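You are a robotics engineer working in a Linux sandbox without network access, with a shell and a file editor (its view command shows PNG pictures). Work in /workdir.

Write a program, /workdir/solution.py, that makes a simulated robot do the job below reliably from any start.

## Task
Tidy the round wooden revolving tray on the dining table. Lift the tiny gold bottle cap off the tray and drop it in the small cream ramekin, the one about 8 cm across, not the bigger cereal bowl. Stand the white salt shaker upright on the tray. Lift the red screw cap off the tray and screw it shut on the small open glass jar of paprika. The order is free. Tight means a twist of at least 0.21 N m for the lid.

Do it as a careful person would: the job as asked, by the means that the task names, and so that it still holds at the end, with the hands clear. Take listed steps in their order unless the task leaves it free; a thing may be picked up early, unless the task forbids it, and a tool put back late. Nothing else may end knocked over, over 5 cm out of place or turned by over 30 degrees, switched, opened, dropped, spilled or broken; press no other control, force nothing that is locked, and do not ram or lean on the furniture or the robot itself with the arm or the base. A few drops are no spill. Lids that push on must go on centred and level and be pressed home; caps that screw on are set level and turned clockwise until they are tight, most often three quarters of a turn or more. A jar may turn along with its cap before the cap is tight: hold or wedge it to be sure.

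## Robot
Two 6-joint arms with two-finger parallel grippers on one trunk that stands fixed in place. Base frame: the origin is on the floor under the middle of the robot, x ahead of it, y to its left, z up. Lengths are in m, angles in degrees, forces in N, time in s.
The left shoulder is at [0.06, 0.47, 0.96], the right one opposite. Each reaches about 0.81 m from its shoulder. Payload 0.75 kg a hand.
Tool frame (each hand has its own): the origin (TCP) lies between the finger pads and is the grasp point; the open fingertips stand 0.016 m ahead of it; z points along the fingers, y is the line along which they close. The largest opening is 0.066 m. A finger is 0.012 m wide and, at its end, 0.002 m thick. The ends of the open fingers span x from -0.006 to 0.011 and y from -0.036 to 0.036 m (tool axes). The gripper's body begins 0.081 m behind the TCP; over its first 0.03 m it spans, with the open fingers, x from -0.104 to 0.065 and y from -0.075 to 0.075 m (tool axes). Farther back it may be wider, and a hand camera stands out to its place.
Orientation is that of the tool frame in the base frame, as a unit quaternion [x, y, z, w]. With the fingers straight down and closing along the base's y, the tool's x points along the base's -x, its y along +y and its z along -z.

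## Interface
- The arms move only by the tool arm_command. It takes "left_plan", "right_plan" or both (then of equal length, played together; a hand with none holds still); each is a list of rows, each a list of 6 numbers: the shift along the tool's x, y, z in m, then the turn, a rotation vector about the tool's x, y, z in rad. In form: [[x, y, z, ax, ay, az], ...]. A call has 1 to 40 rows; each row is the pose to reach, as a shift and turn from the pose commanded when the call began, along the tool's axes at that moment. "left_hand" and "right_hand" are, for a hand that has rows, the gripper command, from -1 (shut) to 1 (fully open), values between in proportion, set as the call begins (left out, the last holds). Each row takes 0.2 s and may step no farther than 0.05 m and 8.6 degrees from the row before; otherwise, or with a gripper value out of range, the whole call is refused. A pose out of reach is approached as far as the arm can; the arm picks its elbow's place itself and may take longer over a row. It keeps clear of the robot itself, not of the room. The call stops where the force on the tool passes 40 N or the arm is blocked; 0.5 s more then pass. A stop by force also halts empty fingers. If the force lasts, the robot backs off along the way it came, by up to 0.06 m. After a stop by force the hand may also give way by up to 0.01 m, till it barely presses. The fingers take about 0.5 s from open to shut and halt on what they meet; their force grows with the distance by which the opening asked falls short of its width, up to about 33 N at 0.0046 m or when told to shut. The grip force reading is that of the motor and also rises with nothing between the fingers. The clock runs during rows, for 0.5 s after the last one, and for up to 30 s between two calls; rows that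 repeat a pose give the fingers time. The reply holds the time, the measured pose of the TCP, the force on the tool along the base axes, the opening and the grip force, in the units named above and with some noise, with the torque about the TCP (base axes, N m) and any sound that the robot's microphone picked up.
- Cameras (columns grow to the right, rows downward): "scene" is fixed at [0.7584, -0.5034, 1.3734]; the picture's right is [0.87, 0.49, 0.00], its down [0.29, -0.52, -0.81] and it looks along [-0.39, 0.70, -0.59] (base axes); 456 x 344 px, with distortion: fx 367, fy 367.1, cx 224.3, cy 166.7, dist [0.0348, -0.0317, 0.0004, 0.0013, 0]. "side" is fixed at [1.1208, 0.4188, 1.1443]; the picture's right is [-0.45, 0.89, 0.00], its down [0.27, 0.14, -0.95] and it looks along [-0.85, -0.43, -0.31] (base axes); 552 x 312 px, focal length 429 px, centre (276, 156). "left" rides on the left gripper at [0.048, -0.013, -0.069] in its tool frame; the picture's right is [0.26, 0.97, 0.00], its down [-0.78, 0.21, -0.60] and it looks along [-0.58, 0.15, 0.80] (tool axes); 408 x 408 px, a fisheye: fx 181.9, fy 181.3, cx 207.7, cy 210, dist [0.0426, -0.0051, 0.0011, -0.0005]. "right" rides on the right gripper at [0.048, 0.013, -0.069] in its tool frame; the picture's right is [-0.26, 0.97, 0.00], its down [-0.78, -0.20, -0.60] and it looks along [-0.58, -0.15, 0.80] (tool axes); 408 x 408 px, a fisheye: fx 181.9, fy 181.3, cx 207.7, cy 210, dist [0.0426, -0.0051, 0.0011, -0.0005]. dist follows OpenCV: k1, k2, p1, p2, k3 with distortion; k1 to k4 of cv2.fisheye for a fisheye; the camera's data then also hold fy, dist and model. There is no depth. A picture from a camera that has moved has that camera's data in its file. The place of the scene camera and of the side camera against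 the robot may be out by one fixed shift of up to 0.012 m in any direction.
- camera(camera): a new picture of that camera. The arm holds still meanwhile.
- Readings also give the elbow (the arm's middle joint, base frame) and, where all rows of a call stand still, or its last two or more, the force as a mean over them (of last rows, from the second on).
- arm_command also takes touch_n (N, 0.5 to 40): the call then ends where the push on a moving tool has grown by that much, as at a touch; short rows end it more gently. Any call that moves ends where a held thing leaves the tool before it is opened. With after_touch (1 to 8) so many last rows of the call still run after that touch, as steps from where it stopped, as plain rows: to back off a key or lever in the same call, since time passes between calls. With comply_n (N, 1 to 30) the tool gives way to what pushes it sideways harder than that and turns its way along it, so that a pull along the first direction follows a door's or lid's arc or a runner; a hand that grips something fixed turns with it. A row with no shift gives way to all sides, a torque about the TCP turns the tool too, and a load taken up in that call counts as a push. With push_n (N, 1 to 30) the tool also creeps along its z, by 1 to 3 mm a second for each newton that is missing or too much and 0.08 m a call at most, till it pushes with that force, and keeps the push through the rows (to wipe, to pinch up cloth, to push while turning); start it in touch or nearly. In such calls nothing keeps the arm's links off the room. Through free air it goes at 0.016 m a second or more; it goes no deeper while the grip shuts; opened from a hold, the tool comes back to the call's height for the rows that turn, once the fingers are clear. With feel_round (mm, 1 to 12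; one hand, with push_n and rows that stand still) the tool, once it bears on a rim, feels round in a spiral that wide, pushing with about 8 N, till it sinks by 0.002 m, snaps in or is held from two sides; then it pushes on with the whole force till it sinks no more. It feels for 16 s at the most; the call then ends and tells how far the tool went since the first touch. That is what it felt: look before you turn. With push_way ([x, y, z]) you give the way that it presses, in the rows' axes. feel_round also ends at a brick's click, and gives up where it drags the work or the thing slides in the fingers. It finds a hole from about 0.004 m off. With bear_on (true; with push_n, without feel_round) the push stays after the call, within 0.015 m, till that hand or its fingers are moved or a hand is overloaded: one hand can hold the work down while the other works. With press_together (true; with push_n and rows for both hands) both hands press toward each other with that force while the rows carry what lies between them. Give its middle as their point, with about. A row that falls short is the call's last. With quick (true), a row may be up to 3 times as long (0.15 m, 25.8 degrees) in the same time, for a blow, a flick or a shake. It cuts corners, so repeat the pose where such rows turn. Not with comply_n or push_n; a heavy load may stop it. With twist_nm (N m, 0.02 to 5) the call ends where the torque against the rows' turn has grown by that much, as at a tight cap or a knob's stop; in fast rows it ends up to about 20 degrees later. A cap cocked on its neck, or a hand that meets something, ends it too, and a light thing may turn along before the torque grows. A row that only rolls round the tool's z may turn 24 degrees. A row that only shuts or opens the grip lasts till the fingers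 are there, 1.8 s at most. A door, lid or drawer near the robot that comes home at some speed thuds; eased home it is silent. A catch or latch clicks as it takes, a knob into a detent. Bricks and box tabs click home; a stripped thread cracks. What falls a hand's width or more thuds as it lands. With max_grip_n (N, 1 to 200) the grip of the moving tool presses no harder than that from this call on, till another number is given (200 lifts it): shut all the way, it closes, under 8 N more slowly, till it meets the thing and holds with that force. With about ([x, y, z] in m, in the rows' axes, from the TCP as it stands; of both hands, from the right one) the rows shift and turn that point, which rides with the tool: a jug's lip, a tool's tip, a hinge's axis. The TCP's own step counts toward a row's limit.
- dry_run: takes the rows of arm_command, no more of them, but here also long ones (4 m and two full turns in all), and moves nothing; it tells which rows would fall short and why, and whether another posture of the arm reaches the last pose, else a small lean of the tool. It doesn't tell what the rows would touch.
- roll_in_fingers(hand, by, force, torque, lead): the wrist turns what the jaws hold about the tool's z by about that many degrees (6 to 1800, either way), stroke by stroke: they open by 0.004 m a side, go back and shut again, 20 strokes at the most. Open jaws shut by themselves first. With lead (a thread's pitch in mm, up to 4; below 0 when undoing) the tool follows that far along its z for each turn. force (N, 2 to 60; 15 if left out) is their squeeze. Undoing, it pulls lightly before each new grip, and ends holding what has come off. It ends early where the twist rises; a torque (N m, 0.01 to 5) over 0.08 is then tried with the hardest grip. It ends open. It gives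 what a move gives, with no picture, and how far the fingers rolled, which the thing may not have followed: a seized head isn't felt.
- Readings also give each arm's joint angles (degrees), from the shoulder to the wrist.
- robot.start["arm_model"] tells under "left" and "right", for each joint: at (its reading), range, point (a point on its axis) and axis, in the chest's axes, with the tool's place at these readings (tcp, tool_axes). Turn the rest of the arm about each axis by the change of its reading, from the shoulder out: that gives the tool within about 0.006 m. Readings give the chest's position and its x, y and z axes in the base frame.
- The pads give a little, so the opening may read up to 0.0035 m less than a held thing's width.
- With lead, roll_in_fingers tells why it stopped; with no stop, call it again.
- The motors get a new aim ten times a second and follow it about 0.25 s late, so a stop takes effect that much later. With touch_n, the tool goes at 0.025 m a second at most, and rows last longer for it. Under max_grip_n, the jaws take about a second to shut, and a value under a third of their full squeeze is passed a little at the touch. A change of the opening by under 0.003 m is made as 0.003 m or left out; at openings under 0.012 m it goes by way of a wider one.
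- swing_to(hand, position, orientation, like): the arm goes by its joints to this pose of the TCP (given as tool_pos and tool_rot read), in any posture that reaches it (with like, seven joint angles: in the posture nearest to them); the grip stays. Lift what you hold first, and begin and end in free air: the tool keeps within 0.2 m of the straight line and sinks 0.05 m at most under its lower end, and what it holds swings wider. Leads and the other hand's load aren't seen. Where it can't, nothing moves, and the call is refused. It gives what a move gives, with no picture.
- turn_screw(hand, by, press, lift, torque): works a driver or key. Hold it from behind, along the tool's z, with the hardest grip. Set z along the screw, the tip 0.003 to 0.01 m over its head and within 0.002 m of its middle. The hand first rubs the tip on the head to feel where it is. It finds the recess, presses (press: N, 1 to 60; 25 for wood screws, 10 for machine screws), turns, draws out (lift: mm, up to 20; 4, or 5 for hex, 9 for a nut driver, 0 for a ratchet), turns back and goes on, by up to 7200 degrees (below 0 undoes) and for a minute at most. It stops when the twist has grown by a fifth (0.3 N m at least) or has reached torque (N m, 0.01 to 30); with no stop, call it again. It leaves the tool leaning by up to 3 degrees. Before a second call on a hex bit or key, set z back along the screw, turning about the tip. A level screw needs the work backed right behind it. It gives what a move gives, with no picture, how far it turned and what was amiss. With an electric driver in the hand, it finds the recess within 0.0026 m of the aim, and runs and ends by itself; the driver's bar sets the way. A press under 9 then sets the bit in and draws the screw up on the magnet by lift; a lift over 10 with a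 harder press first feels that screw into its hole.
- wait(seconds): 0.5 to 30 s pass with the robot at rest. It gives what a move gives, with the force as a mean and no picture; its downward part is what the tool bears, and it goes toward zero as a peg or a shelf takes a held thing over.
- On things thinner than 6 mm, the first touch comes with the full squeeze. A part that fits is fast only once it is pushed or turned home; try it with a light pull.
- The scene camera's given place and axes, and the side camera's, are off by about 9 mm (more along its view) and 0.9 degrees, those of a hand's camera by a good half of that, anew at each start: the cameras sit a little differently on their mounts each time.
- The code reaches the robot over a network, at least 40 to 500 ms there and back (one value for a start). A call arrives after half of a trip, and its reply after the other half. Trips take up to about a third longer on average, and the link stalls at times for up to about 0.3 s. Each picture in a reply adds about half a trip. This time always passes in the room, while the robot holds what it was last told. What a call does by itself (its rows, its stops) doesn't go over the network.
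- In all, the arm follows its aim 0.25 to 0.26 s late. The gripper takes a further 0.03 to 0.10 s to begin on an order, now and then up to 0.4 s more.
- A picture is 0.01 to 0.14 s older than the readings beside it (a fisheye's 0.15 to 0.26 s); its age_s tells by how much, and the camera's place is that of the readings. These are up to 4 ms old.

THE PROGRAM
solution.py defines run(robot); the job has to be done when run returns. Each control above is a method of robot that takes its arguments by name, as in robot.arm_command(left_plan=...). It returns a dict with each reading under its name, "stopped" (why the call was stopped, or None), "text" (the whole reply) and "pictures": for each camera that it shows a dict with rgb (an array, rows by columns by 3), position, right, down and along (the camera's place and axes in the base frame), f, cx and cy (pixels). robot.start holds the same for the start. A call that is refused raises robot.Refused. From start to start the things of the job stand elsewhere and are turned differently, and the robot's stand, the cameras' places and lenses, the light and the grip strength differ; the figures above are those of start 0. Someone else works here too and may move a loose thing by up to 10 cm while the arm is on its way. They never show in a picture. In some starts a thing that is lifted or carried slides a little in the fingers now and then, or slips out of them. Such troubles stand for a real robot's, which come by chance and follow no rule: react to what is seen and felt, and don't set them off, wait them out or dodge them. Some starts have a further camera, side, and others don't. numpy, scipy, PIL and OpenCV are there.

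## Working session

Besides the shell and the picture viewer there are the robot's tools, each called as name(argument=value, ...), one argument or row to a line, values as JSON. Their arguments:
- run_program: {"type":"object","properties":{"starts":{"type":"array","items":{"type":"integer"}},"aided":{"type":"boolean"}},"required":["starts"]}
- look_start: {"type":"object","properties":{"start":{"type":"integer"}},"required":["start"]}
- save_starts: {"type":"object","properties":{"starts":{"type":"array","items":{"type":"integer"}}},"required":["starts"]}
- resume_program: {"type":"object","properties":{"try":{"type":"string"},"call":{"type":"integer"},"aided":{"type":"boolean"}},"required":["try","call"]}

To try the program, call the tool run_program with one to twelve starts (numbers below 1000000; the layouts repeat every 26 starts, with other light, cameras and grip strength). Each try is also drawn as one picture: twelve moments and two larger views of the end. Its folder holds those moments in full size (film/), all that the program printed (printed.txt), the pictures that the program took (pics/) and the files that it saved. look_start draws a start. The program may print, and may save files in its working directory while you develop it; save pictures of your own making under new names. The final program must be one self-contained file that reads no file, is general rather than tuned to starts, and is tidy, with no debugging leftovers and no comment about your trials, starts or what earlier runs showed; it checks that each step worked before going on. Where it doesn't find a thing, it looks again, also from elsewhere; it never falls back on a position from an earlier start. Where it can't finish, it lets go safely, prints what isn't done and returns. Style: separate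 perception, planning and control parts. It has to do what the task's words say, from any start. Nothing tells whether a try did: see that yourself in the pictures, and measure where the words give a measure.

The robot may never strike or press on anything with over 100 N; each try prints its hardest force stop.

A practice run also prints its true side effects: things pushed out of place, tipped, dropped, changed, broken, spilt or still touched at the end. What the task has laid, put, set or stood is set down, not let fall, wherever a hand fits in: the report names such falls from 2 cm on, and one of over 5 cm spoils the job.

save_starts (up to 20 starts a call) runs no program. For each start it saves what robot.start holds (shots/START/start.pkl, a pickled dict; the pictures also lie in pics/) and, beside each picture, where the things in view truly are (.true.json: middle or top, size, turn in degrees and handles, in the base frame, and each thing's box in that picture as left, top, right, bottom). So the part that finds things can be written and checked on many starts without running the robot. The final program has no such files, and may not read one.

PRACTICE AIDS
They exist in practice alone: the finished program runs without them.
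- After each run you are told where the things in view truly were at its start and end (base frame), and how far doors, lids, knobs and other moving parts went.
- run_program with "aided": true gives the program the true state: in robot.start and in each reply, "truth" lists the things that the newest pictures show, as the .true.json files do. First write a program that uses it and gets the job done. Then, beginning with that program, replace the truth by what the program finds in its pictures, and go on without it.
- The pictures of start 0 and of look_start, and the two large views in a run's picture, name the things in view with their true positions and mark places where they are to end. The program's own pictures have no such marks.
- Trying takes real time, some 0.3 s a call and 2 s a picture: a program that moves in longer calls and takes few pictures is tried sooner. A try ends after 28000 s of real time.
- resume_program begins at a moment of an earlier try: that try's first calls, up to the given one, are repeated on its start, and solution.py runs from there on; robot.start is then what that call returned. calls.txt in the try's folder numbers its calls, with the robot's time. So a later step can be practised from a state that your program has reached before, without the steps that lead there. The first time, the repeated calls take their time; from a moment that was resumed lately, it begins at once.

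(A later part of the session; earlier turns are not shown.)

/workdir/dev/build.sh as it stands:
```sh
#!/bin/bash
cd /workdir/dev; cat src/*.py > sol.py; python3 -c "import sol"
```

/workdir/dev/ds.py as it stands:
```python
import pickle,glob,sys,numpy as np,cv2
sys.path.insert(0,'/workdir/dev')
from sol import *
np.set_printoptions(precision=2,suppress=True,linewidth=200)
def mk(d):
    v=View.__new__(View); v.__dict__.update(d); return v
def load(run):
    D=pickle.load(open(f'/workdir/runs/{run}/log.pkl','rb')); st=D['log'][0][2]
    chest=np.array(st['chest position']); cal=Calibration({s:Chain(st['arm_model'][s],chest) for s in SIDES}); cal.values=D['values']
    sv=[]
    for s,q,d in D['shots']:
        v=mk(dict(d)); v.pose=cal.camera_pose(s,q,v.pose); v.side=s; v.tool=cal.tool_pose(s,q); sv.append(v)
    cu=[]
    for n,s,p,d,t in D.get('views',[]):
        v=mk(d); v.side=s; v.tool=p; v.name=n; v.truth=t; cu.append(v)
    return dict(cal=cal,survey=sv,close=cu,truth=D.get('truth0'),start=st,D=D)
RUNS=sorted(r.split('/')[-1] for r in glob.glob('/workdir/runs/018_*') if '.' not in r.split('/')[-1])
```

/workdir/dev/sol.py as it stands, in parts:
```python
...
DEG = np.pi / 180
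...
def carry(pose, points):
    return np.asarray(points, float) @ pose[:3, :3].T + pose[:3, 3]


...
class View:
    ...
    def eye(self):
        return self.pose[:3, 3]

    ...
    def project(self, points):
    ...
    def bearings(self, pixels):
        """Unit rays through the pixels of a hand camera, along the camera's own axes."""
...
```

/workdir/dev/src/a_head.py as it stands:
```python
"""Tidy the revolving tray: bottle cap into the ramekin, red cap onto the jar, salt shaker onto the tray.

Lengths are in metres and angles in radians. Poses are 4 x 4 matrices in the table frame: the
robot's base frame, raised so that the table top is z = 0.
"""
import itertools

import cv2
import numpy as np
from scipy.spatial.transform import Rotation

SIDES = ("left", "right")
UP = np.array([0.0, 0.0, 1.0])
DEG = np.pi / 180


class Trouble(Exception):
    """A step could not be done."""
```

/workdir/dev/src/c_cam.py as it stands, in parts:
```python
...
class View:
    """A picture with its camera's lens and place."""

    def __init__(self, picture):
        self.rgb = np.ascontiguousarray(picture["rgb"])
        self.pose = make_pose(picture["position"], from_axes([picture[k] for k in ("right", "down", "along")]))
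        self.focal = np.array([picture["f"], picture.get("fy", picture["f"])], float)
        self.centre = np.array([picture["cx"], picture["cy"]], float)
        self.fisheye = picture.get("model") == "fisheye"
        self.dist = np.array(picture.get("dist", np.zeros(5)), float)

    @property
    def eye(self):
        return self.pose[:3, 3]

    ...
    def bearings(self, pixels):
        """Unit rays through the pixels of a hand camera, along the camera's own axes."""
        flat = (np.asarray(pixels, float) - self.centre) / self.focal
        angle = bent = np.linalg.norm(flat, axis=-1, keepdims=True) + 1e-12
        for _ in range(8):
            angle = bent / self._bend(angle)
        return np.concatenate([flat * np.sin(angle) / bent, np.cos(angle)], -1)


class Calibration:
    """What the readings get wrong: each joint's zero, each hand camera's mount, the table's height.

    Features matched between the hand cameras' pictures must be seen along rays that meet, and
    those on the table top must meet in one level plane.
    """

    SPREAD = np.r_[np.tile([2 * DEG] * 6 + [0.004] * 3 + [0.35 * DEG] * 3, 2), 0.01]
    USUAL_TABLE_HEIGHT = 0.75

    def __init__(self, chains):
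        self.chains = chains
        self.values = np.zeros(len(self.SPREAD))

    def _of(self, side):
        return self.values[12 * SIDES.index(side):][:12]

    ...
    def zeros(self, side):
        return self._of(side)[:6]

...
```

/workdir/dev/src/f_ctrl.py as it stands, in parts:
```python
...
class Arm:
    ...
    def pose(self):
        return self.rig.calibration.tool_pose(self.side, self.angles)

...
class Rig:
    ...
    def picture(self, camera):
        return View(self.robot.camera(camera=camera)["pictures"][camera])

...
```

View /tmp/pf.png

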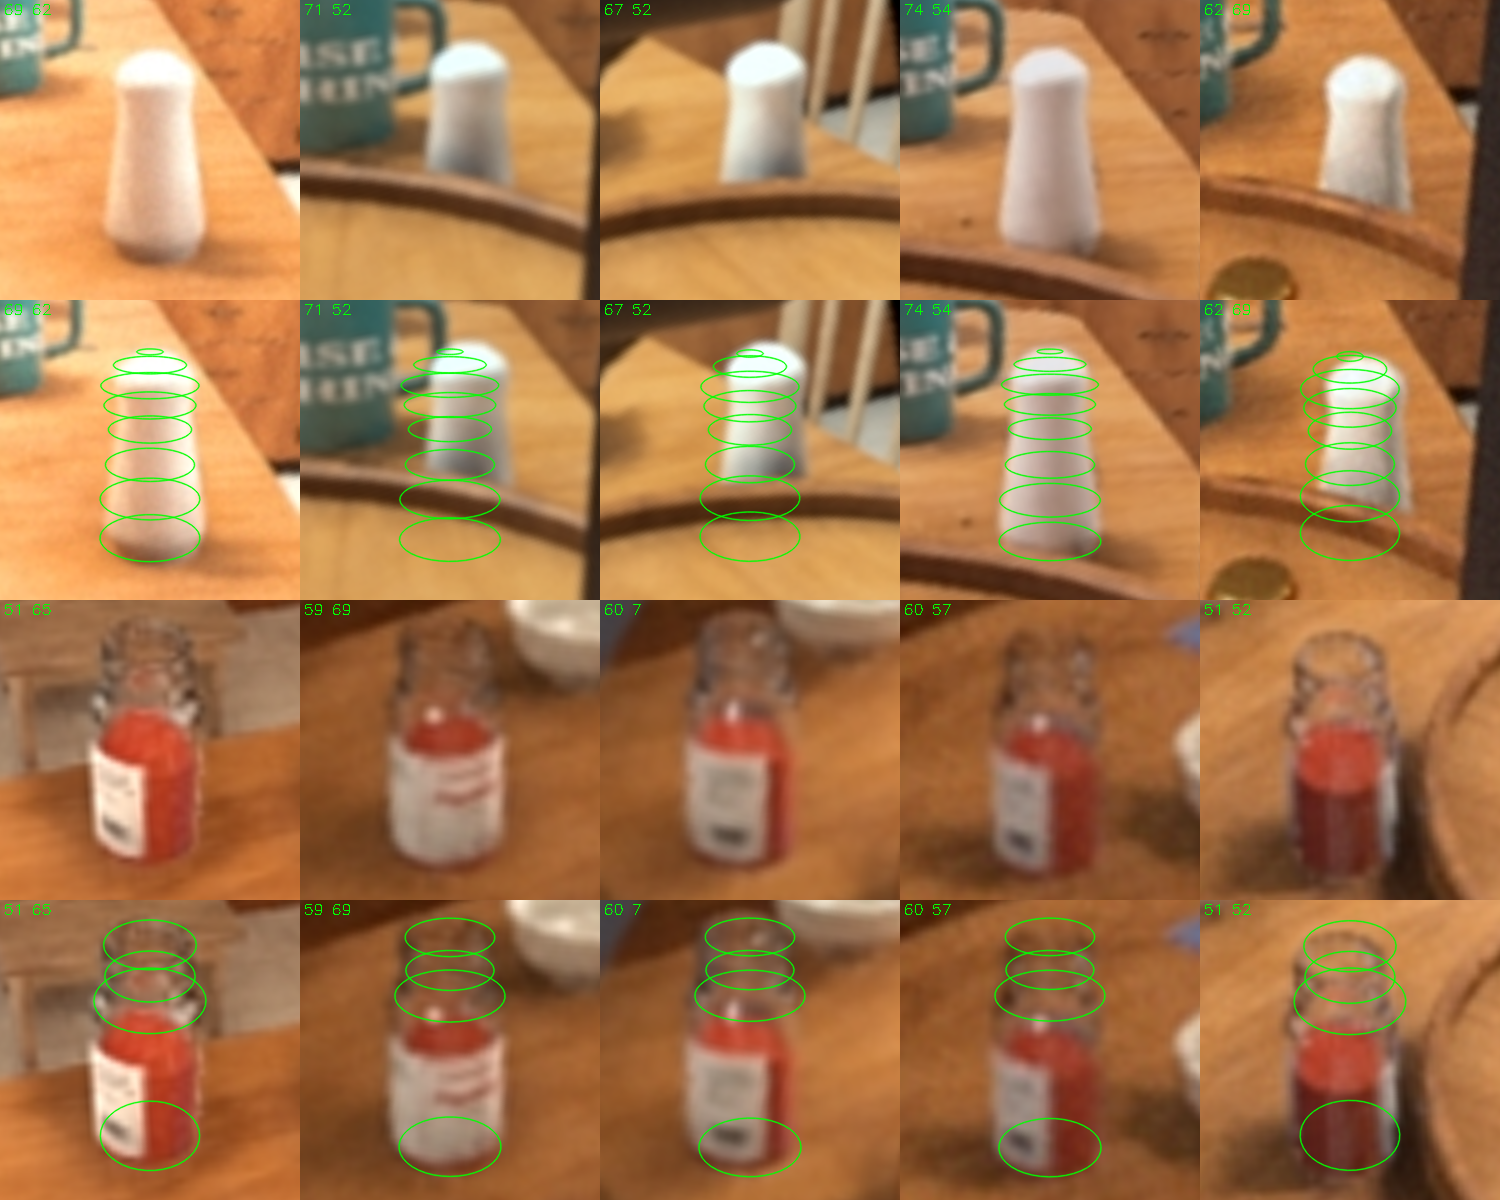

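```bash
cd /workdir; cat > /tmp/f1.py <<'E'
import sys; sys.path.insert(0,'/workdir/dev')
from ds import *
SEC=((0.018,-0.004,0.005,-0.002,0.005),(-0.03,-0.022,0.018,-0.002,0.026),(-0.075,-0.03,0.03,-0.002,0.05))
def mask(v,tool,gap):
    ys,xs=np.mgrid[0:v.rgb.shape[0]:4,0:v.rgb.shape[1]:4]
    m=np.ones(v.rgb.shape[:2],np.uint8)
    for sg in (1,-1):
      for a,b in zip(SEC,SEC[1:]):
        for t in np.linspace(0,1,40):
            z,x0,x1,y0,y1=np.array(a)*(1-t)+t*np.array(b)
            P=np.array([[x,sg*(gap/2+y),z] for x in np.linspace(x0,x1,5) for y in np.linspace(y0,y1,5)])
            cv2.fillConvexPoly(m,cv2.convexHull(np.round(v.project(carry(tool,P))).astype(np.int32)),0)
    return m
out=[]
for r in RUNS[:6]:
    d=load(r)
    for v in d['survey'][2:4]:
        m=mask(v,v.tool,0.066); im=(255*(v.rgb[...,::-1]/255.)**0.6).astype(np.uint8).copy(); e=cv2.Canny(m*255,50,100)>0; im[e]=(0,255,0)
        ys,xs=np.mgrid[0:408,0:408]; b=v.bearings(np.stack([xs,ys],-1))@(v.tool[:3,:3].T@v.pose[:3,:3]).T
        im[cv2.Canny(((b[...,2]>0.2)*255).astype(np.uint8),50,100)>0]=(255,0,0)
        b=v.bearings(np.stack([xs,ys],-1)); im[cv2.Canny(((b[...,2]>np.cos(1.05))*255).astype(np.uint8),50,100)>0]=(0,0,255)
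        out.append(im)
    print(v.focal,v.centre)
cv2.imwrite('/tmp/fm.png',np.vstack([np.hstack(out[i:i+4]) for i in (0,4,8)]))
E
python3 /tmp/f1.py
```

```text
[181.9 181.3] [207.7 210. ]
[181.9 181.3] [207.7 210. ]
[181.9 181.3] [207.7 210. ]
[181.9 181.3] [207.7 210. ]
[181.9 181.3] [207.7 210. ]
[181.9 181.3] [207.7 210. ]
```

View /tmp/fm.png

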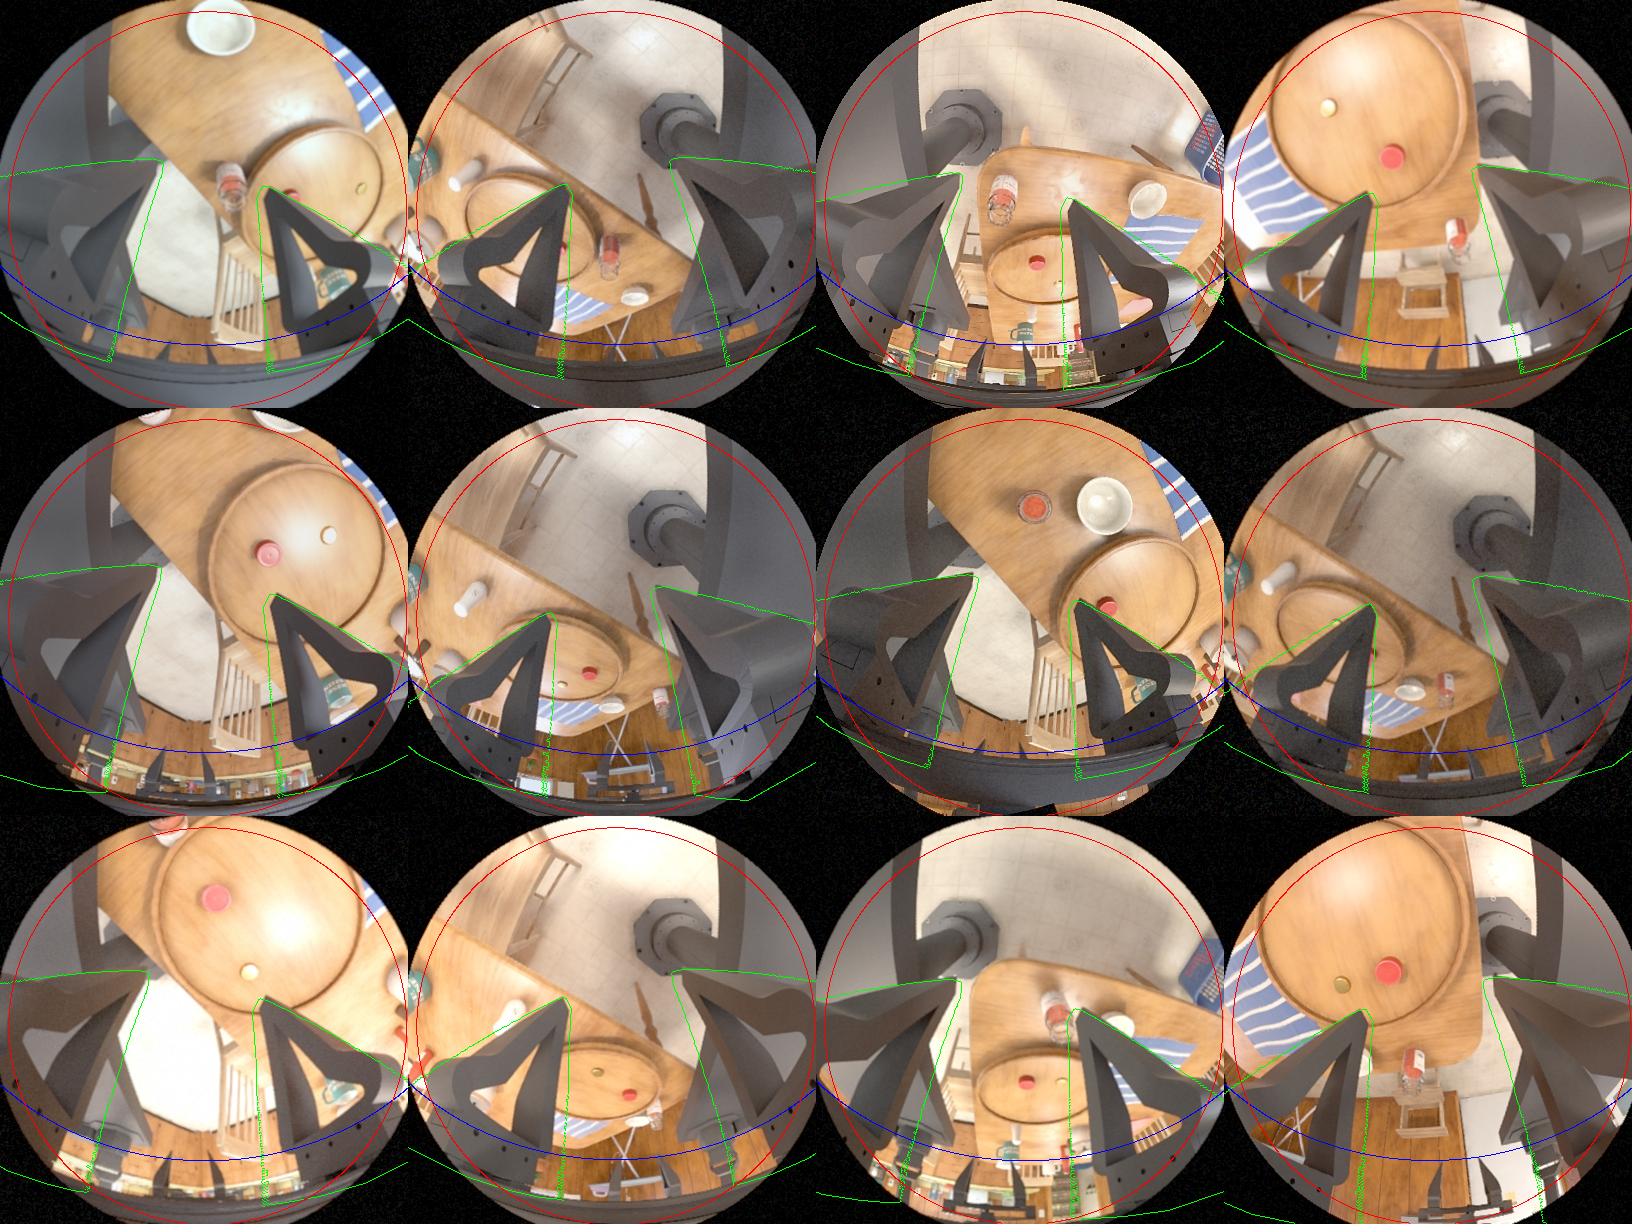

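```bash
cd /workdir; cat > /tmp/c1.py <<'E'
import sys; sys.path.insert(0,'/workdir/dev')
from ds import *
def disc(c,z,r):
    g=np.linspace(-r,r,9); X,Y=np.meshgrid(g,g); m=X**2+Y**2<=r*r
    return np.c_[c[0]+X[m],c[1]+Y[m],np.full(m.sum(),z)]
K={'lid':(0.045,.013),'bottle cap':(0.033,.009),'ramekin':(0.035,.025),'salt shaker':(0.072,.008),'spice jar':(0.05,.008),'tray':(0.027,0.12)}
for n,(z,r) in K.items():
    H=[];C=[];V=[]
    for run in RUNS:
        d=load(run)
        for v in d['survey']+d['close']:
            T=getattr(v,'truth',d['truth']); c=T['middle of the revolving tray']['top'] if n=='tray' else T[n]['centre']
            P=disc(c,z,r); e=v.eye-P.mean(0)
            if e[2]/np.linalg.norm(e)<0.7: continue
            uv=v.project(P).astype(np.float32); px=cv2.remap(v.rgb,uv[None,:,0],uv[None,:,1],1)[0].astype(float)
            if (px.max(1)<70).mean()>0.05: continue
            m=np.median(px,0); H.append((m[1]-m[2])/max(m[0]-m[2],1)); C.append((m[0]-m[2])/m[0]); V.append(m.max())
    q=[1,5,25,50,75,95,99]
    print(n,len(H)); print('  hue',np.percentile(H,q),'\n  chroma',np.percentile(C,q),'\n  val',np.percentile(V,q))
E
python3 /tmp/c1.py
```

```text
lid 96
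  hue [0.02 0.03 0.05 0.06 0.07 0.11 0.15] 
  chroma [0.17 0.33 0.57 0.68 0.76 0.8  0.82] 
  val [ 82.55 181.25 218.75 234.   252.   254.   255.  ]
bottle cap 76
  hue [-3.    0.38  0.58  0.61  0.73  0.95  1.5 ] 
  chroma [-0.03  0.    0.29  0.58  0.67  0.7   0.73] 
  val [105.5  136.25 185.   226.   246.   255.   255.  ]
ramekin 67
  hue [0.52 0.54 0.6  0.65 0.85 2.43 4.18] 
  chroma [0.01 0.02 0.11 0.17 0.22 0.28 0.29] 
  val [160.62 167.   198.   222.   237.   254.   254.  ]
salt shaker 58
  hue [-6.   -5.    0.58  0.79  1.    2.36  4.72] 
  chroma [-0.05 -0.04  0.    0.02  0.12  0.16  0.19] 
  val [159.94 225.25 237.   250.5  255.   255.   255.  ]
spice jar 81
  hue [0.12 0.15 0.17 0.18 0.19 0.23 0.25] 
  chroma [0.58 0.58 0.66 0.71 0.76 0.82 0.83] 
  val [131.8 146.  166.  192.  212.  238.  251.6]
tray 35
  hue [0.43 0.44 0.45 0.46 0.52 0.6  0.62] 
  chroma [0.4  0.43 0.52 0.62 0.65 0.68 0.69] 
  val [183.72 193.2  231.   246.   254.   255.   255.  ]
```

```bash
cd /workdir; python3 - <<'E'
s=open('dev/src/c_cam.py').read()
s=s.replace('''        self.dist = np.array(picture.get("dist", np.zeros(5)), float)
''','''        self.dist = np.array(picture.get("dist", np.zeros(5)), float)
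        self.clear = np.ones(self.rgb.shape[:2], np.uint8)    # 1 where the hand hides nothing
''')
s=s.replace('''        return np.concatenate([flat * np.sin(angle) / bent, np.cos(angle)], -1)
''','''        return np.concatenate([flat * np.sin(angle) / bent, np.cos(angle)], -1)

    def hide_hand(self, tool, gap):
        """Blanks out what a hand camera sees of its own hand, and the dark border of its picture."""
        rays = self.bearings(np.moveaxis(np.indices(self.clear.shape)[::-1], 0, -1))
        self.clear[(rays[..., 2] < 0.47) | (rays @ self.pose[:3, :3].T @ tool[:3, 2] < 0.25)] = 0
        share = np.linspace(0, 1, 30)[:, None, None]
        finger = (1 - share) * self.FINGER_TIP + share * self.FINGER_ROOT + (0, gap / 2, 0)
        for mirror in (1, -1):
            corners = np.round(self.project(carry(tool, finger * (1, mirror, 1)))).astype(np.int32)
            for piece in np.hstack([corners[:-1], corners[1:]]):
                cv2.fillConvexPoly(self.clear, cv2.convexHull(piece), 0)

    def sample(self, points):
        """The colours seen at a grid of points, and whether each is in clear view."""
        columns, rows = np.moveaxis(self.project(points).astype(np.float32), -1, 0)
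        return (cv2.remap(self.rgb, columns, rows, cv2.INTER_LINEAR),
                cv2.remap(self.clear, columns, rows, cv2.INTER_NEAREST).astype(np.float32))
''')
s=s.replace('''    """A picture with its camera's lens and place."""

''','''    """A picture with its camera's lens and place."""

    FINGER_TIP = np.array([(x, y, 0.018) for x in (-0.004, 0.005) for y in (-0.002, 0.005)])
    FINGER_ROOT = np.array([(x, y, -0.055) for x in (-0.026, 0.025) for y in (-0.001, 0.04)])

''')
open('dev/src/c_cam.py','w').write(s)
E
cat > dev/src/d_find.py <<'E'
# ======================================================================================
# Perception: finding the things
# ======================================================================================

def ramp(value, nothing, full):
    return np.clip((value - nothing) / (full - nothing), 0, 1)


def hue_and_chroma(rgb):
    """Hue from 0 (red) to 1 (yellow), and chroma from 0 (grey) to 1, for warm colours."""
    red, green, blue = np.moveaxis(rgb.astype(np.float32), -1, 0)
    return (green - blue) / np.maximum(red - blue, 1), (red - blue) / np.maximum(red, 1)


def redness(rgb):
    hue, chroma = hue_and_chroma(rgb)
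    return ramp(hue, 0.36, 0.26) * ramp(chroma, 0.1, 0.2)


def paleness(rgb):
    return ramp(np.abs(hue_and_chroma(rgb)[1]), 0.42, 0.28) * ramp(rgb.max(-1), 80.0, 130.0)


def goldness(rgb):
    hue, chroma = hue_and_chroma(rgb)
    return np.maximum(ramp(hue, 0.25, 0.55), ramp(chroma, 0.2, 0.1)) * ramp(rgb.max(-1), 50.0, 80.0)


def woodiness(rgb):
    hue, chroma = hue_and_chroma(rgb)
    return ramp(np.abs(hue - 0.5), 0.25, 0.15) * ramp(chroma, 0.25, 0.4)


class Shape(NamedTuple):
    """A round thing. Its circle, which shows best from above, and its coloured patch are (height, radius)."""

    name: str
    radius: float
    height: float
    circle: tuple
    patch: tuple
    tint: Callable


TRAY = Shape("tray", 0.165, 0.040, (0.040, 0.157), (0.027, 0.14), woodiness)
CAP = Shape("bottle cap", 0.0145, 0.006, (0.005, 0.0138), (0.006, 0.010), goldness)
LID = Shape("red cap", 0.0195, 0.018, (0.017, 0.019), (0.018, 0.015), redness)
RAMEKIN = Shape("ramekin", 0.042, 0.041, (0.040, 0.041), (0.038, 0.034), paleness)
SHAKER = Shape("salt shaker", 0.021, 0.082, (0.069, 0.0155), (0.072, 0.011), paleness)
JAR = Shape("jar", 0.0215, 0.1005, (0.099, 0.0165), (0.050, 0.012), redness)
TRAY_FLOOR = 0.027


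def edge_directions(rgb):
    """The edges of a picture as complex numbers: the angle is twice the normal's, the size up to 1."""
    lab = cv2.GaussianBlur(cv2.cvtColor(rgb, cv2.COLOR_RGB2Lab) * np.float32([0.6, 1.5, 1.5]), (0, 0), 0.9)
    slope = (cv2.Sobel(lab, -1, 0, 1) + 1j * cv2.Sobel(lab, -1, 1, 0)) / 8
    return (slope ** 2).sum(-1) / ((np.abs(slope) ** 2).sum(-1) + 3.0 ** 2)


def score_places(shape, views, floor, middle, half, step):
    """A grid of places round middle, and how well the thing's circle and colour show at each, up to 1."""
    count = int(shape.circle[1] / step) + 4
    offsets = step * (np.arange(-count, count + 1)[:, None] + 1j * np.arange(-count, count + 1))
    ring = np.exp(-0.5 * ((np.abs(offsets) - shape.circle[1]) / (0.5 * step + 0.01 * shape.radius)) ** 2)
    ring, radial = ring / ring.sum(), np.exp(2j * np.angle(offsets))
    disc = (np.abs(offsets) <= shape.patch[1]) / (np.abs(offsets) <= shape.patch[1]).sum()
    xs, ys = (c + step * np.arange(-int(h / step) - count, int(h / step) + count + 1) for c, h in zip(middle, half))
    grid = np.stack(np.meshgrid(xs, ys, [floor], indexing="ij"), -1)[:, :, 0]
    fit, tint, weights = np.zeros((3,) + grid.shape[:2])
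    for view in views:
        sight = view.eye - grid - shape.circle[0] * UP
        distance = np.linalg.norm(sight, axis=-1)
        rgb, clear = view.sample(grid + shape.circle[0] * UP)
        clear = cv2.erode(clear, np.ones((3, 3)))
        edges = edge_directions(rgb) * clear
        seen = cv2.filter2D(clear, -1, ring)
        round_edge = cv2.filter2D(edges.real, -1, ring * radial.real) + cv2.filter2D(edges.imag, -1, ring * radial.imag)
        rgb, clear = view.sample(grid + shape.patch[0] * UP)
        patch_seen = cv2.filter2D(clear, -1, disc)
        weight = ramp(seen, 0.4, 0.9) * ramp(patch_seen, 0.2, 0.7) * ramp(sight[..., 2] / distance, 0.45, 0.8) / distance ** 2
        fit += weight * round_edge / np.maximum(seen, 0.4)
        tint += weight * cv2.filter2D(shape.tint(rgb) * clear, -1, disc) / np.maximum(patch_seen, 0.2)
        weights += weight
    inner = (slice(count, -count),) * 2
    return grid[inner], (np.maximum(fit, 0) * tint ** 2 / (weights + 1.0) ** 3)[inner]


E
sed -i 's/^import itertools$/import itertools\nfrom typing import Callable, NamedTuple/' dev/src/a_head.py; dev/build.sh
sed -i 's/v.tool=cal.tool_pose(s,q); sv.append(v)/v.tool=cal.tool_pose(s,q); prep(v); sv.append(v)/; s/v.truth=t; cu.append(v)/v.truth=t; prep(v); cu.append(v)/' dev/ds.py
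sed -i 's/^def load/def prep(v,gap=0.066):\n    v.clear=np.ones(v.rgb.shape[:2],np.uint8); v.hide_hand(v.tool,gap)\ndef load/' dev/ds.py
cat > /tmp/g1.py <<'E'
import sys,time; sys.path.insert(0,'/workdir/dev')
from ds import *
N={'middle of the revolving tray':(TRAY,0),'bottle cap':(CAP,TRAY_FLOOR),'lid':(LID,TRAY_FLOOR),'ramekin':(RAMEKIN,0),'salt shaker':(SHAKER,0),'spice jar':(JAR,0)}
for r in RUNS:
    d=load(r); print(r,end=' '); t=time.time()
    for n,(sh,fl) in N.items():
        T=d['truth'][n]; c=np.array(T.get('centre',T.get('top')))[:2]
        mid,half=((0.52,-0.05),(0.36,0.6)) if fl==0 else (tray,(0.15,0.15))
        G,S=score_places(sh,d['survey'],fl,mid,half,0.004 if sh is TRAY else 0.002)
        k=np.unravel_index(S.argmax(),S.shape); p=G[k][:2]; far=np.linalg.norm(G[...,:2]-p,axis=-1)>0.03
        if sh is TRAY: tray=p
        print('| %s %4.1f %.2f/%.2f'%(n[-4:],np.linalg.norm(p-c)*1000,S.max(),S[far].max()),end=' ')
    print('%.1fs'%(time.time()-t))
E
python3 /tmp/g1.py
```

```text
018_start52 | tray 18.0 0.43/0.30 |  cap  5.8 0.51/0.12 | lid  5.4 0.55/0.00 | ekin  2.8 0.87/0.17 | aker  2.2 0.77/0.18 |  jar  5.8 0.37/0.03 8.2s
018_start53 | tray 10.8 0.56/0.40 |  cap  3.6 0.59/0.09 | lid  2.8 0.80/0.00 | ekin  3.2 0.68/0.23 | aker  5.4 0.78/0.22 |  jar  2.2 0.36/0.16 8.1s
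018_start54 | tray 15.5 0.46/0.34 |  cap  1.0 0.63/0.36 | lid  2.0 0.81/0.00 | ekin  2.2 0.81/0.15 | aker  6.3 0.68/0.23 |  jar  3.0 0.43/0.14 7.8s
018_start57 | tray 14.6 0.53/0.38 |  cap  3.0 0.30/0.22 | lid  1.0 0.71/0.00 | ekin  1.4 0.86/0.16 | aker  4.5 0.76/0.18 |  jar  2.2 0.45/0.11 7.9s
018_start62 | tray  9.8 0.44/0.34 |  cap  2.2 0.65/0.33 | lid  1.4 0.80/0.28 | ekin  3.2 0.87/0.18 | aker  4.0 0.42/0.24 |  jar  1.4 0.43/0.22 7.8s
018_start65 | tray  7.2 0.64/0.50 |  cap  2.0 0.65/0.19 | lid  2.0 0.86/0.00 | ekin  3.2 0.62/0.20 | aker  2.2 0.77/0.19 |  jar  2.8 0.31/0.17 7.2s
018_start69 | tray 17.0 0.49/0.38 |  cap  1.4 0.34/0.08 | lid  4.1 0.56/0.00 | ekin  4.5 0.84/0.15 | aker  4.1 0.60/0.23 |  jar  7.2 0.44/0.04 7.6s
018_start7 | tray 13.9 0.56/0.45 |  cap  5.1 0.63/0.33 | lid  3.2 0.78/0.00 | ekin  2.0 0.76/0.16 | aker  1.4 0.75/0.21 |  jar  4.1 0.47/0.16 8.2s
018_start71 | tray  2.8 0.61/0.46 |  cap  4.1 0.60/0.19 | lid  4.0 0.82/0.00 | ekin  4.0 0.67/0.19 | aker  6.1 0.72/0.22 |  jar  4.0 0.29/0.18 8.5s
018_start74 | tray 17.5 0.45/0.37 |  cap  9.9 0.43/0.34 | lid  8.6 0.76/0.00 | ekin  7.2 0.84/0.16 | aker 10.4 0.68/0.23 |  jar  7.1 0.47/0.18 8.3s
```

```bash
cd /workdir; cat > /tmp/g2.py <<'E'
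import sys,time; sys.path.insert(0,'/workdir/dev')
from ds import *
N={'bottle cap':(CAP,TRAY_FLOOR),'lid':(LID,TRAY_FLOOR),'ramekin':(RAMEKIN,0),'salt shaker':(SHAKER,0),'spice jar':(JAR,0)}
for r in RUNS:
    d=load(r); print(r[9:].ljust(3),end=''); t=time.time()
    for v in d['close']:
        sh,fl=N[v.name]; c=np.array(v.truth[v.name]['centre'])[:2]
        G,S=score_places(sh,[v],fl,c,(0.12,0.12),0.001)
        k=np.unravel_index(S.argmax(),S.shape); p=G[k][:2]; far=np.linalg.norm(G[...,:2]-p,axis=-1)>0.03
        print('|%s %3.0f%3.0f %.2f/%.2f'%(v.name[-3:],*((p-c)*1000),S.max(),S[far].max()),end='')
    print(' %.1fs'%(time.time()-t))
    c=np.array(d['truth']['middle of the revolving tray']['top'])[:2]
    for circ in ((0.04,0.155),(0.04,0.165),(0.027,0.155),(0.035,0.165),(0.03,0.153)):
        G,S=score_places(TRAY._replace(circle=circ,radius=0.0),d['survey'],0,c,(0.03,0.03),0.002); k=np.unravel_index(S.argmax(),S.shape); print('   ',(G[k][:2]-c)*1000,'%.2f'%S.max(),end='')
    print()
E
python3 /tmp/g2.py
```

```text
52 |jar  -3 -5 0.29/0.04|jar  -4 -3 0.64/0.07|kin  -4 -2 0.75/0.10|lid  -4 -2 0.74/0.07|lid  -3 -4 0.84/0.00|cap  -5 -1 0.76/0.36|cap  -5 -3 0.65/0.40|ker   1 -1 0.80/0.28|ker  -1 -5 0.87/0.42 0.6s
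    [-14.   4.] 0.39    [-8. -2.] 0.42    [-2. -4.] 0.39    [-6. -4.] 0.46    [-2. -2.] 0.37
53 |jar   4  0 0.43/0.08|jar   4  1 0.68/0.06|kin   2  5 0.76/0.16|lid  -1  1 0.79/0.00|lid  -1  1 0.78/0.00|cap   3  4 0.66/0.20|cap   3  4 0.60/0.34|ker   6  4 0.69/0.26|ker   8  4 0.79/0.29 0.5s
    [10.  0.] 0.54    [-2.  2.] 0.51    [4. 4.] 0.54    [-2.  2.] 0.56    [4. 4.] 0.55
54 |jar   0 -1 0.57/0.03|jar  -1  1 0.70/0.11|kin  -3  1 0.75/0.24|lid  -1  0 0.72/0.00|lid  -1  0 0.48/0.00|cap  -4  2 0.67/0.34|cap  -1  0 0.74/0.40|ker   2  4 0.79/0.27|ker   5  5 0.81/0.22 0.5s
    [-8. 12.] 0.47    [-6.  0.] 0.49    [2. 0.] 0.45    [-4.  2.] 0.52    [0. 2.] 0.45
57 |jar   1 -2 0.35/0.00|jar  -2 -3 0.60/0.00|kin   0  0 0.79/0.05|lid   0  1 0.79/0.00|lid   1  0 0.81/0.00|cap  -2  1 0.73/0.06|cap  -5  1 0.65/0.10|ker   5  4 0.74/0.23|ker   4  5 0.81/0.27 0.4s
    [-8. 12.] 0.49    [-6.  2.] 0.49    [0. 0.] 0.47    [-4.  0.] 0.56    [0. 2.] 0.44
62 |jar   3 -1 0.46/0.13|jar  -1 -1 0.61/0.17|kin   1  0 0.80/0.27|lid   0  0 0.79/0.44|lid   1  0 0.49/0.00|cap   0  0 0.73/0.25|cap -20-35 0.81/0.25|ker   1  2 0.74/0.18|ker   3  2 0.76/0.21 0.4s
    [-2. 10.] 0.44    [-2.  2.] 0.44    [ 2. -2.] 0.43    [0. 2.] 0.48    [ 2. -2.] 0.43
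65 |jar   0 -1 0.37/0.00|jar  -1  1 0.74/0.00|kin  -3  0 0.80/0.15|lid  -3  0 0.82/0.00|lid  -3  0 0.80/0.00|cap  -1  1 0.67/0.32|cap  -2  1 0.63/0.26|ker  -1  1 0.70/0.05|ker   1  1 0.85/0.01 0.4s
    [ 4. -2.] 0.64    [-4. -6.] 0.56    [0. 4.] 0.63    [ 0. -2.] 0.63    [0. 2.] 0.63
69 |jar  -4 -5 0.50/0.02|jar  -5 -4 0.76/0.01|kin  -4 -2 0.79/0.12|lid  -6 -1 0.80/0.00|lid  -7 -1 0.78/0.00|cap   0 -3 0.81/0.30|cap   3 -2 0.73/0.14|ker   2 -3 0.81/0.07|ker   5 -2 0.78/0.21 0.4s
    [-12.  10.] 0.45    [-8. -2.] 0.47    [ 0. -2.] 0.40    [-8. -2.] 0.51    [0. 0.] 0.40
7  |jar  -2 -2 0.48/0.09|jar  -2  1 0.70/0.05|kin  -3  2 0.63/0.11|lid  -5  2 0.80/0.00|lid  -4  2 0.79/0.00|cap  -7  3 0.75/0.32|cap  -7  3 0.82/0.31|ker   0 -2 0.82/0.18|ker   2 -1 0.83/0.14 0.4s
    [-14.  -2.] 0.54    [-8.  0.] 0.57    [0. 2.] 0.54    [-6. -2.] 0.63    [0. 2.] 0.54
71 |jar  -2  0 0.45/0.00|jar  -2  0 0.63/0.14|kin  -5  0 0.80/0.18|lid  -6  1 0.82/0.00|lid  -5  2 0.81/0.02|cap  -5  2 0.60/0.33|cap  97-81 0.31/0.29|ker  -4  1 0.82/0.13|ker  -3  2 0.83/0.09 0.4s
    [ 2. -2.] 0.61    [-6.  4.] 0.54    [-2.  2.] 0.58    [-6. -4.] 0.62    [-2.  2.] 0.58
74 |jar   6  6 0.61/0.04|jar   8  7 0.70/0.02|kin   6  4 0.74/0.13|lid   9  6 0.43/0.00|lid   3  7 0.25/0.00|cap   7 11 0.76/0.28|cap   9  7 0.78/0.22|ker   3 10 0.70/0.16|ker   4 10 0.75/0.20 0.4s
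    [12.  8.] 0.43    [2. 6.] 0.46    [10.  6.] 0.42    [4. 8.] 0.49    [10.  8.] 0.41
```

```bash
cd /workdir; cat > /tmp/j1.py <<'E'
import sys,time; sys.path.insert(0,'/workdir/dev')
from ds import *
a=[];b=[]
for r in RUNS:
    d=load(r); v=d['close'][1]; c=np.array(v.truth[v.name]['centre'])[:2]
    G,S=score_places(JAR,[v],0,c,(0.02,0.02),0.0005); k=np.unravel_index(S.argmax(),S.shape); p=G[k][:2]
    g=np.arange(-150,150)*0.0002; P=np.stack(np.meshgrid(g+p[0],g+p[1],[0.1],indexing='ij'),-1)[:,:,0]
    uv=v.project(P).astype(np.float32); im=cv2.remap(v.rgb,uv[...,0],uv[...,1],cv2.INTER_CUBIC)[...,::-1].copy()
    e=(v.eye[:2]-p)/0.0002+150; cv2.circle(im,(int(e[1]),int(e[0])),3,(0,255,0),-1); cv2.putText(im,'%s h%.0f'%(r[9:],v.eye[2]*1000-100),(3,14),0,.5,(0,255,0))
    a.append(im.copy())
    pol=cv2.warpPolar(im,(150,300),(150,150),150,cv2.INTER_CUBIC)[:,50:130]; pol=cv2.resize(pol,(300,300))
    for rr in (14,16,18,20): x=int((rr*5-50)*300/80); pol[:10,x]=(0,255,0); pol[-10:,x]=(0,255,0)
    b.append(pol)
cv2.imwrite('/tmp/jm.png',np.vstack([np.hstack(a[:5]),np.hstack(b[:5]),np.hstack(a[5:]),np.hstack(b[5:])]))
E
python3 /tmp/j1.py
```

```text
(no output)
```

View /tmp/jm.png

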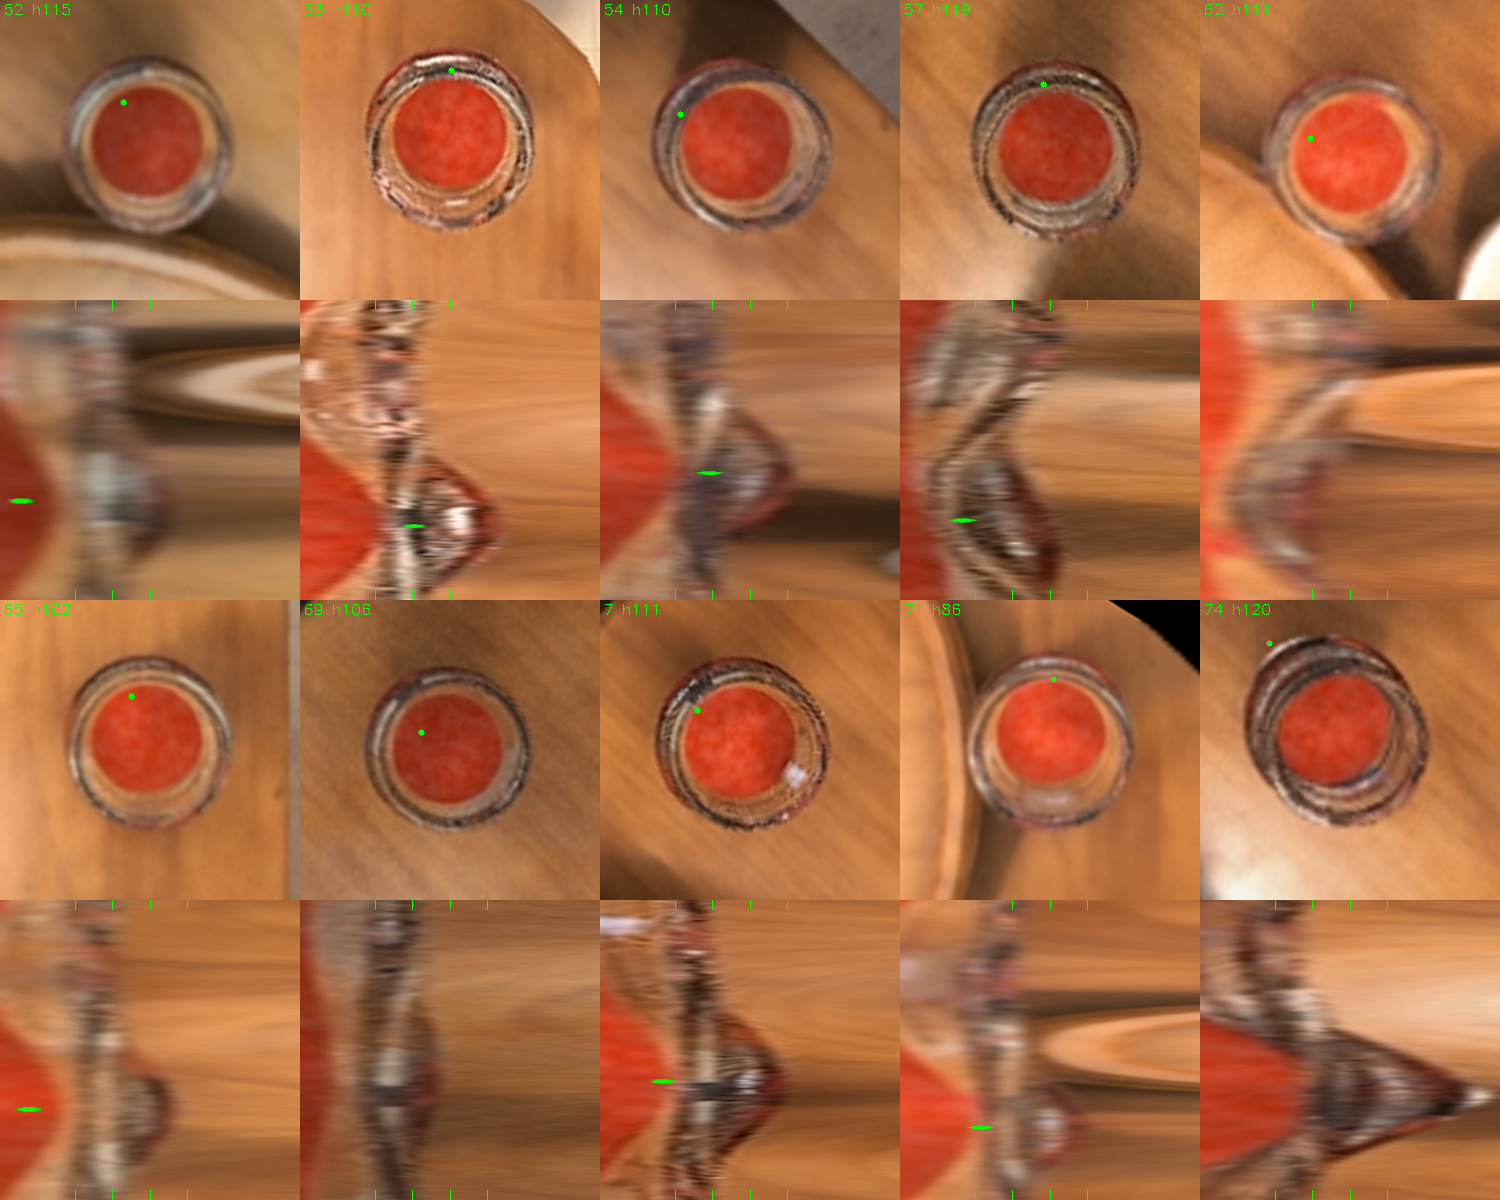

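```bash
cd /workdir; ls shots/1 shots/1/pics 2>/dev/null; cat > dev/lay.py <<'E'
import json,glob,numpy as np
def layout(s):
    T={}
    for f in glob.glob(f'/workdir/shots/{s}/**/*.true.json',recursive=True):
        J=json.load(open(f))
        for t in (J if isinstance(J,list) else J.get('things',J)): T[t['name']]=t
    return T
K={'tray':'middle of the revolving tray','cap':'bottle cap','lid':'lid','jar':'spice jar','ram':'ramekin','sh':'salt shaker'}
def places(s):
    T=layout(s); return {k:np.array(T[n].get('centre',T[n].get('top')))[:2] for k,n in K.items() if n in T}
if __name__=='__main__':
    for s in range(26):
        P=places(s); print('%2d'%s,' '.join('%s(%.2f,%5.2f) L%.2f R%.2f|'%(k,*p,np.linalg.norm(p-(.06,.47)),np.linalg.norm(p-(.06,-.47))) for k,p in P.items()))
E
python3 dev/lay.py; python3 - <<'E'
import sys; sys.path.insert(0,'/workdir/dev')
from ds import *
d=load(RUNS[0]); c=d['cal'].chains['left']; print(c.hand_length,c.span,c.limits/DEG,c.points)
E
```

```text
shots/1:
pics
start.pkl

shots/1/pics:
000_left.json
000_left.png
000_left.true.json
000_right.json
000_right.png
000_right.true.json
000_scene.json
000_scene.png
000_scene.true.json
000_side.json
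000_side.png
000_side.true.json
 0 tray(0.58, 0.05) L0.67 R0.74| cap(0.66, 0.12) L0.70 R0.84| lid(0.50, 0.07) L0.59 R0.69| jar(0.38, 0.09) L0.50 R0.64| ram(0.33, 0.31) L0.32 R0.83| sh(0.64,-0.13) L0.84 R0.67|
 1 tray(0.45,-0.19) L0.77 R0.48| cap(0.48,-0.23) L0.81 R0.48| lid(0.40,-0.12) L0.68 R0.49| jar(0.32, 0.06) L0.49 R0.59| ram(0.59, 0.07) L0.66 R0.76| sh(0.42,-0.41) L0.95 R0.37|
 2 tray(0.50, 0.13) L0.56 R0.75| cap(0.51, 0.20) L0.52 R0.81| lid(0.42, 0.15) L0.48 R0.71| jar(0.23, 0.33) L0.22 R0.82| ram(0.39, 0.36) L0.35 R0.89| sh(0.60,-0.11) L0.79 R0.65|
 3 tray(0.45,-0.23) L0.80 R0.46| cap(0.36,-0.27) L0.80 R0.36| lid(0.40,-0.16) L0.71 R0.46| jar(0.34,-0.05) L0.59 R0.50| ram(0.54, 0.03) L0.66 R0.69| sh(0.39,-0.44) L0.97 R0.33|
 4 tray(0.55, 0.09) L0.62 R0.74| cap(0.59, 0.19) L0.60 R0.85| lid(0.47, 0.10) L0.55 R0.70| jar(0.32, 0.14) L0.42 R0.67| ram(0.39, 0.33) L0.36 R0.86| sh(0.63,-0.17) L0.86 R0.64|
 5 tray(0.59, 0.05) L0.67 R0.74| cap(0.55,-0.02) L0.69 R0.66| lid(0.50, 0.06) L0.60 R0.69| jar(0.34, 0.21) L0.38 R0.73| ram(0.44, 0.23) L0.45 R0.79| sh(0.63,-0.15) L0.84 R0.65|
 6 tray(0.45,-0.24) L0.81 R0.45| cap(0.41,-0.27) L0.82 R0.40| lid(0.40,-0.17) L0.72 R0.45| jar(0.50,-0.02) L0.66 R0.63| ram(0.43, 0.07) L0.54 R0.66| sh(0.44,-0.48) L1.02 R0.38|
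 7 tray(0.50, 0.14) L0.55 R0.75| cap(0.57, 0.15) L0.60 R0.81| lid(0.42, 0.15) L0.48 R0.71| jar(0.27, 0.20) L0.34 R0.70| ram(0.29, 0.40) L0.24 R0.90| sh(0.64,-0.11) L0.82 R0.68|
 8 tray(0.54, 0.10) L0.61 R0.74| cap(0.61, 0.17) L0.62 R0.85| lid(0.46, 0.11) L0.53 R0.70| jar(0.26, 0.17) L0.36 R0.67| ram(0.44, 0.33) L0.41 R0.88| sh(0.64,-0.13) L0.83 R0.67|
 9 tray(0.51, 0.12) L0.57 R0.75| cap(0.52, 0.12) L0.58 R0.75| lid(0.43, 0.14) L0.50 R0.71| jar(0.34, 0.25) L0.36 R0.77| ram(0.37, 0.38) L0.33 R0.90| sh(0.57,-0.12) L0.78 R0.62|
10 tray(0.44, 0.20) L0.46 R0.77| cap(0.41, 0.11) L0.50 R0.68| lid(0.35, 0.21) L0.39 R0.74| jar(0.28, 0.32) L0.27 R0.82| ram(0.34, 0.39) L0.29 R0.91| sh(0.54,-0.07) L0.72 R0.63|
11 tray(0.52, 0.19) L0.54 R0.80| cap(0.48, 0.11) L0.55 R0.71| lid(0.44, 0.20) L0.46 R0.77| jar(0.28, 0.33) L0.26 R0.83| ram(0.41, 0.41) L0.36 R0.95| sh(0.58,-0.08) L0.76 R0.65|
12 tray(0.51, 0.13) L0.57 R0.75| cap(0.56, 0.04) L0.66 R0.71| lid(0.42, 0.14) L0.49 R0.71| jar(0.25, 0.23) L0.30 R0.73| ram(0.30, 0.35) L0.27 R0.85| sh(0.56,-0.06) L0.73 R0.65|
13 tray(0.45,-0.20) L0.78 R0.47| cap(0.48,-0.13) L0.73 R0.55| lid(0.40,-0.13) L0.69 R0.48| jar(0.41, 0.07) L0.53 R0.64| ram(0.54, 0.04) L0.64 R0.70| sh(0.42,-0.45) L0.98 R0.36|
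14 tray(0.59, 0.04) L0.68 R0.74| cap(0.57, 0.09) L0.64 R0.76| lid(0.51, 0.06) L0.61 R0.69| jar(0.33, 0.11) L0.45 R0.64| ram(0.35, 0.31) L0.33 R0.84| sh(0.63,-0.20) L0.88 R0.63|
15 tray(0.46, 0.17) L0.50 R0.76| cap(0.51, 0.12) L0.57 R0.74| lid(0.38, 0.19) L0.43 R0.73| jar(0.25, 0.23) L0.31 R0.73| ram(0.31, 0.32) L0.29 R0.83| sh(0.58, 0.01) L0.70 R0.71|
16 tray(0.45,-0.21) L0.78 R0.47| cap(0.51,-0.14) L0.76 R0.56| lid(0.40,-0.14) L0.70 R0.47| jar(0.31,-0.01) L0.54 R0.53| ram(0.40, 0.04) L0.54 R0.62| sh(0.33,-0.45) L0.96 R0.27|
17 tray(0.59, 0.05) L0.68 R0.74| cap(0.61,-0.07) L0.77 R0.69| lid(0.50, 0.06) L0.60 R0.69| jar(0.29, 0.19) L0.36 R0.70| ram(0.34, 0.36) L0.31 R0.87| sh(0.63,-0.14) L0.84 R0.65|
18 tray(0.58, 0.06) L0.66 R0.74| cap(0.58, 0.08) L0.65 R0.76| lid(0.49, 0.07) L0.59 R0.69| jar(0.33, 0.22) L0.37 R0.74| ram(0.44, 0.30) L0.41 R0.85| sh(0.58,-0.16) L0.82 R0.61|
19 tray(0.45,-0.16) L0.74 R0.50| cap(0.53,-0.17) L0.80 R0.56| lid(0.40,-0.09) L0.66 R0.51| jar(0.43, 0.04) L0.57 R0.62| ram(0.57, 0.07) L0.65 R0.75| sh(0.43,-0.36) L0.91 R0.39|
20 tray(0.49, 0.15) L0.54 R0.75| cap(0.56, 0.15) L0.59 R0.80| lid(0.40, 0.16) L0.46 R0.72| jar(0.23, 0.32) L0.22 R0.81| ram(0.33, 0.42) L0.28 R0.93| sh(0.55,-0.12) L0.77 R0.60|
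21 tray(0.47, 0.24) L0.47 R0.82| cap(0.50, 0.22) L0.51 R0.82| lid(0.38, 0.25) L0.39 R0.79| jar(0.26, 0.30) L0.26 R0.79| ram(0.35, 0.45) L0.29 R0.96| sh(0.53,-0.03) L0.69 R0.64|
22 tray(0.48, 0.15) L0.53 R0.75| cap(0.54, 0.08) L0.62 R0.73| lid(0.40, 0.17) L0.45 R0.72| jar(0.34, 0.35) L0.30 R0.87| ram(0.23, 0.33) L0.22 R0.81| sh(0.57,-0.14) L0.80 R0.61|
23 tray(0.48, 0.16) L0.52 R0.76| cap(0.49, 0.28) L0.47 R0.87| lid(0.39, 0.17) L0.44 R0.72| jar(0.22, 0.33) L0.21 R0.81| ram(0.32, 0.39) L0.27 R0.90| sh(0.57,-0.07) L0.74 R0.65|
24 tray(0.47, 0.17) L0.51 R0.76| cap(0.52, 0.07) L0.61 R0.71| lid(0.39, 0.18) L0.43 R0.73| jar(0.27, 0.18) L0.36 R0.68| ram(0.34, 0.43) L0.29 R0.94| sh(0.59,-0.08) L0.76 R0.66|
25 tray(0.50, 0.13) L0.56 R0.75| cap(0.51, 0.14) L0.56 R0.76| lid(0.42, 0.15) L0.48 R0.71| jar(0.29, 0.16) L0.39 R0.67| ram(0.30, 0.35) L0.26 R0.85| sh(0.61,-0.16) L0.84 R0.64|
0.19981123592030553 0.6057904121129537 [[-175.  175.]
 [-104.   70.]
 [   2.  178.]
 [-175.  175.]
 [-105.  126.]
 [-175.  175.]] [[0.06 0.47 0.91]
 [0.06 0.47 0.96]
 [0.15 0.43 1.25]
 [0.34 0.36 1.22]
 [0.43 0.33 1.2 ]
 [0.43 0.33 1.1 ]]
```

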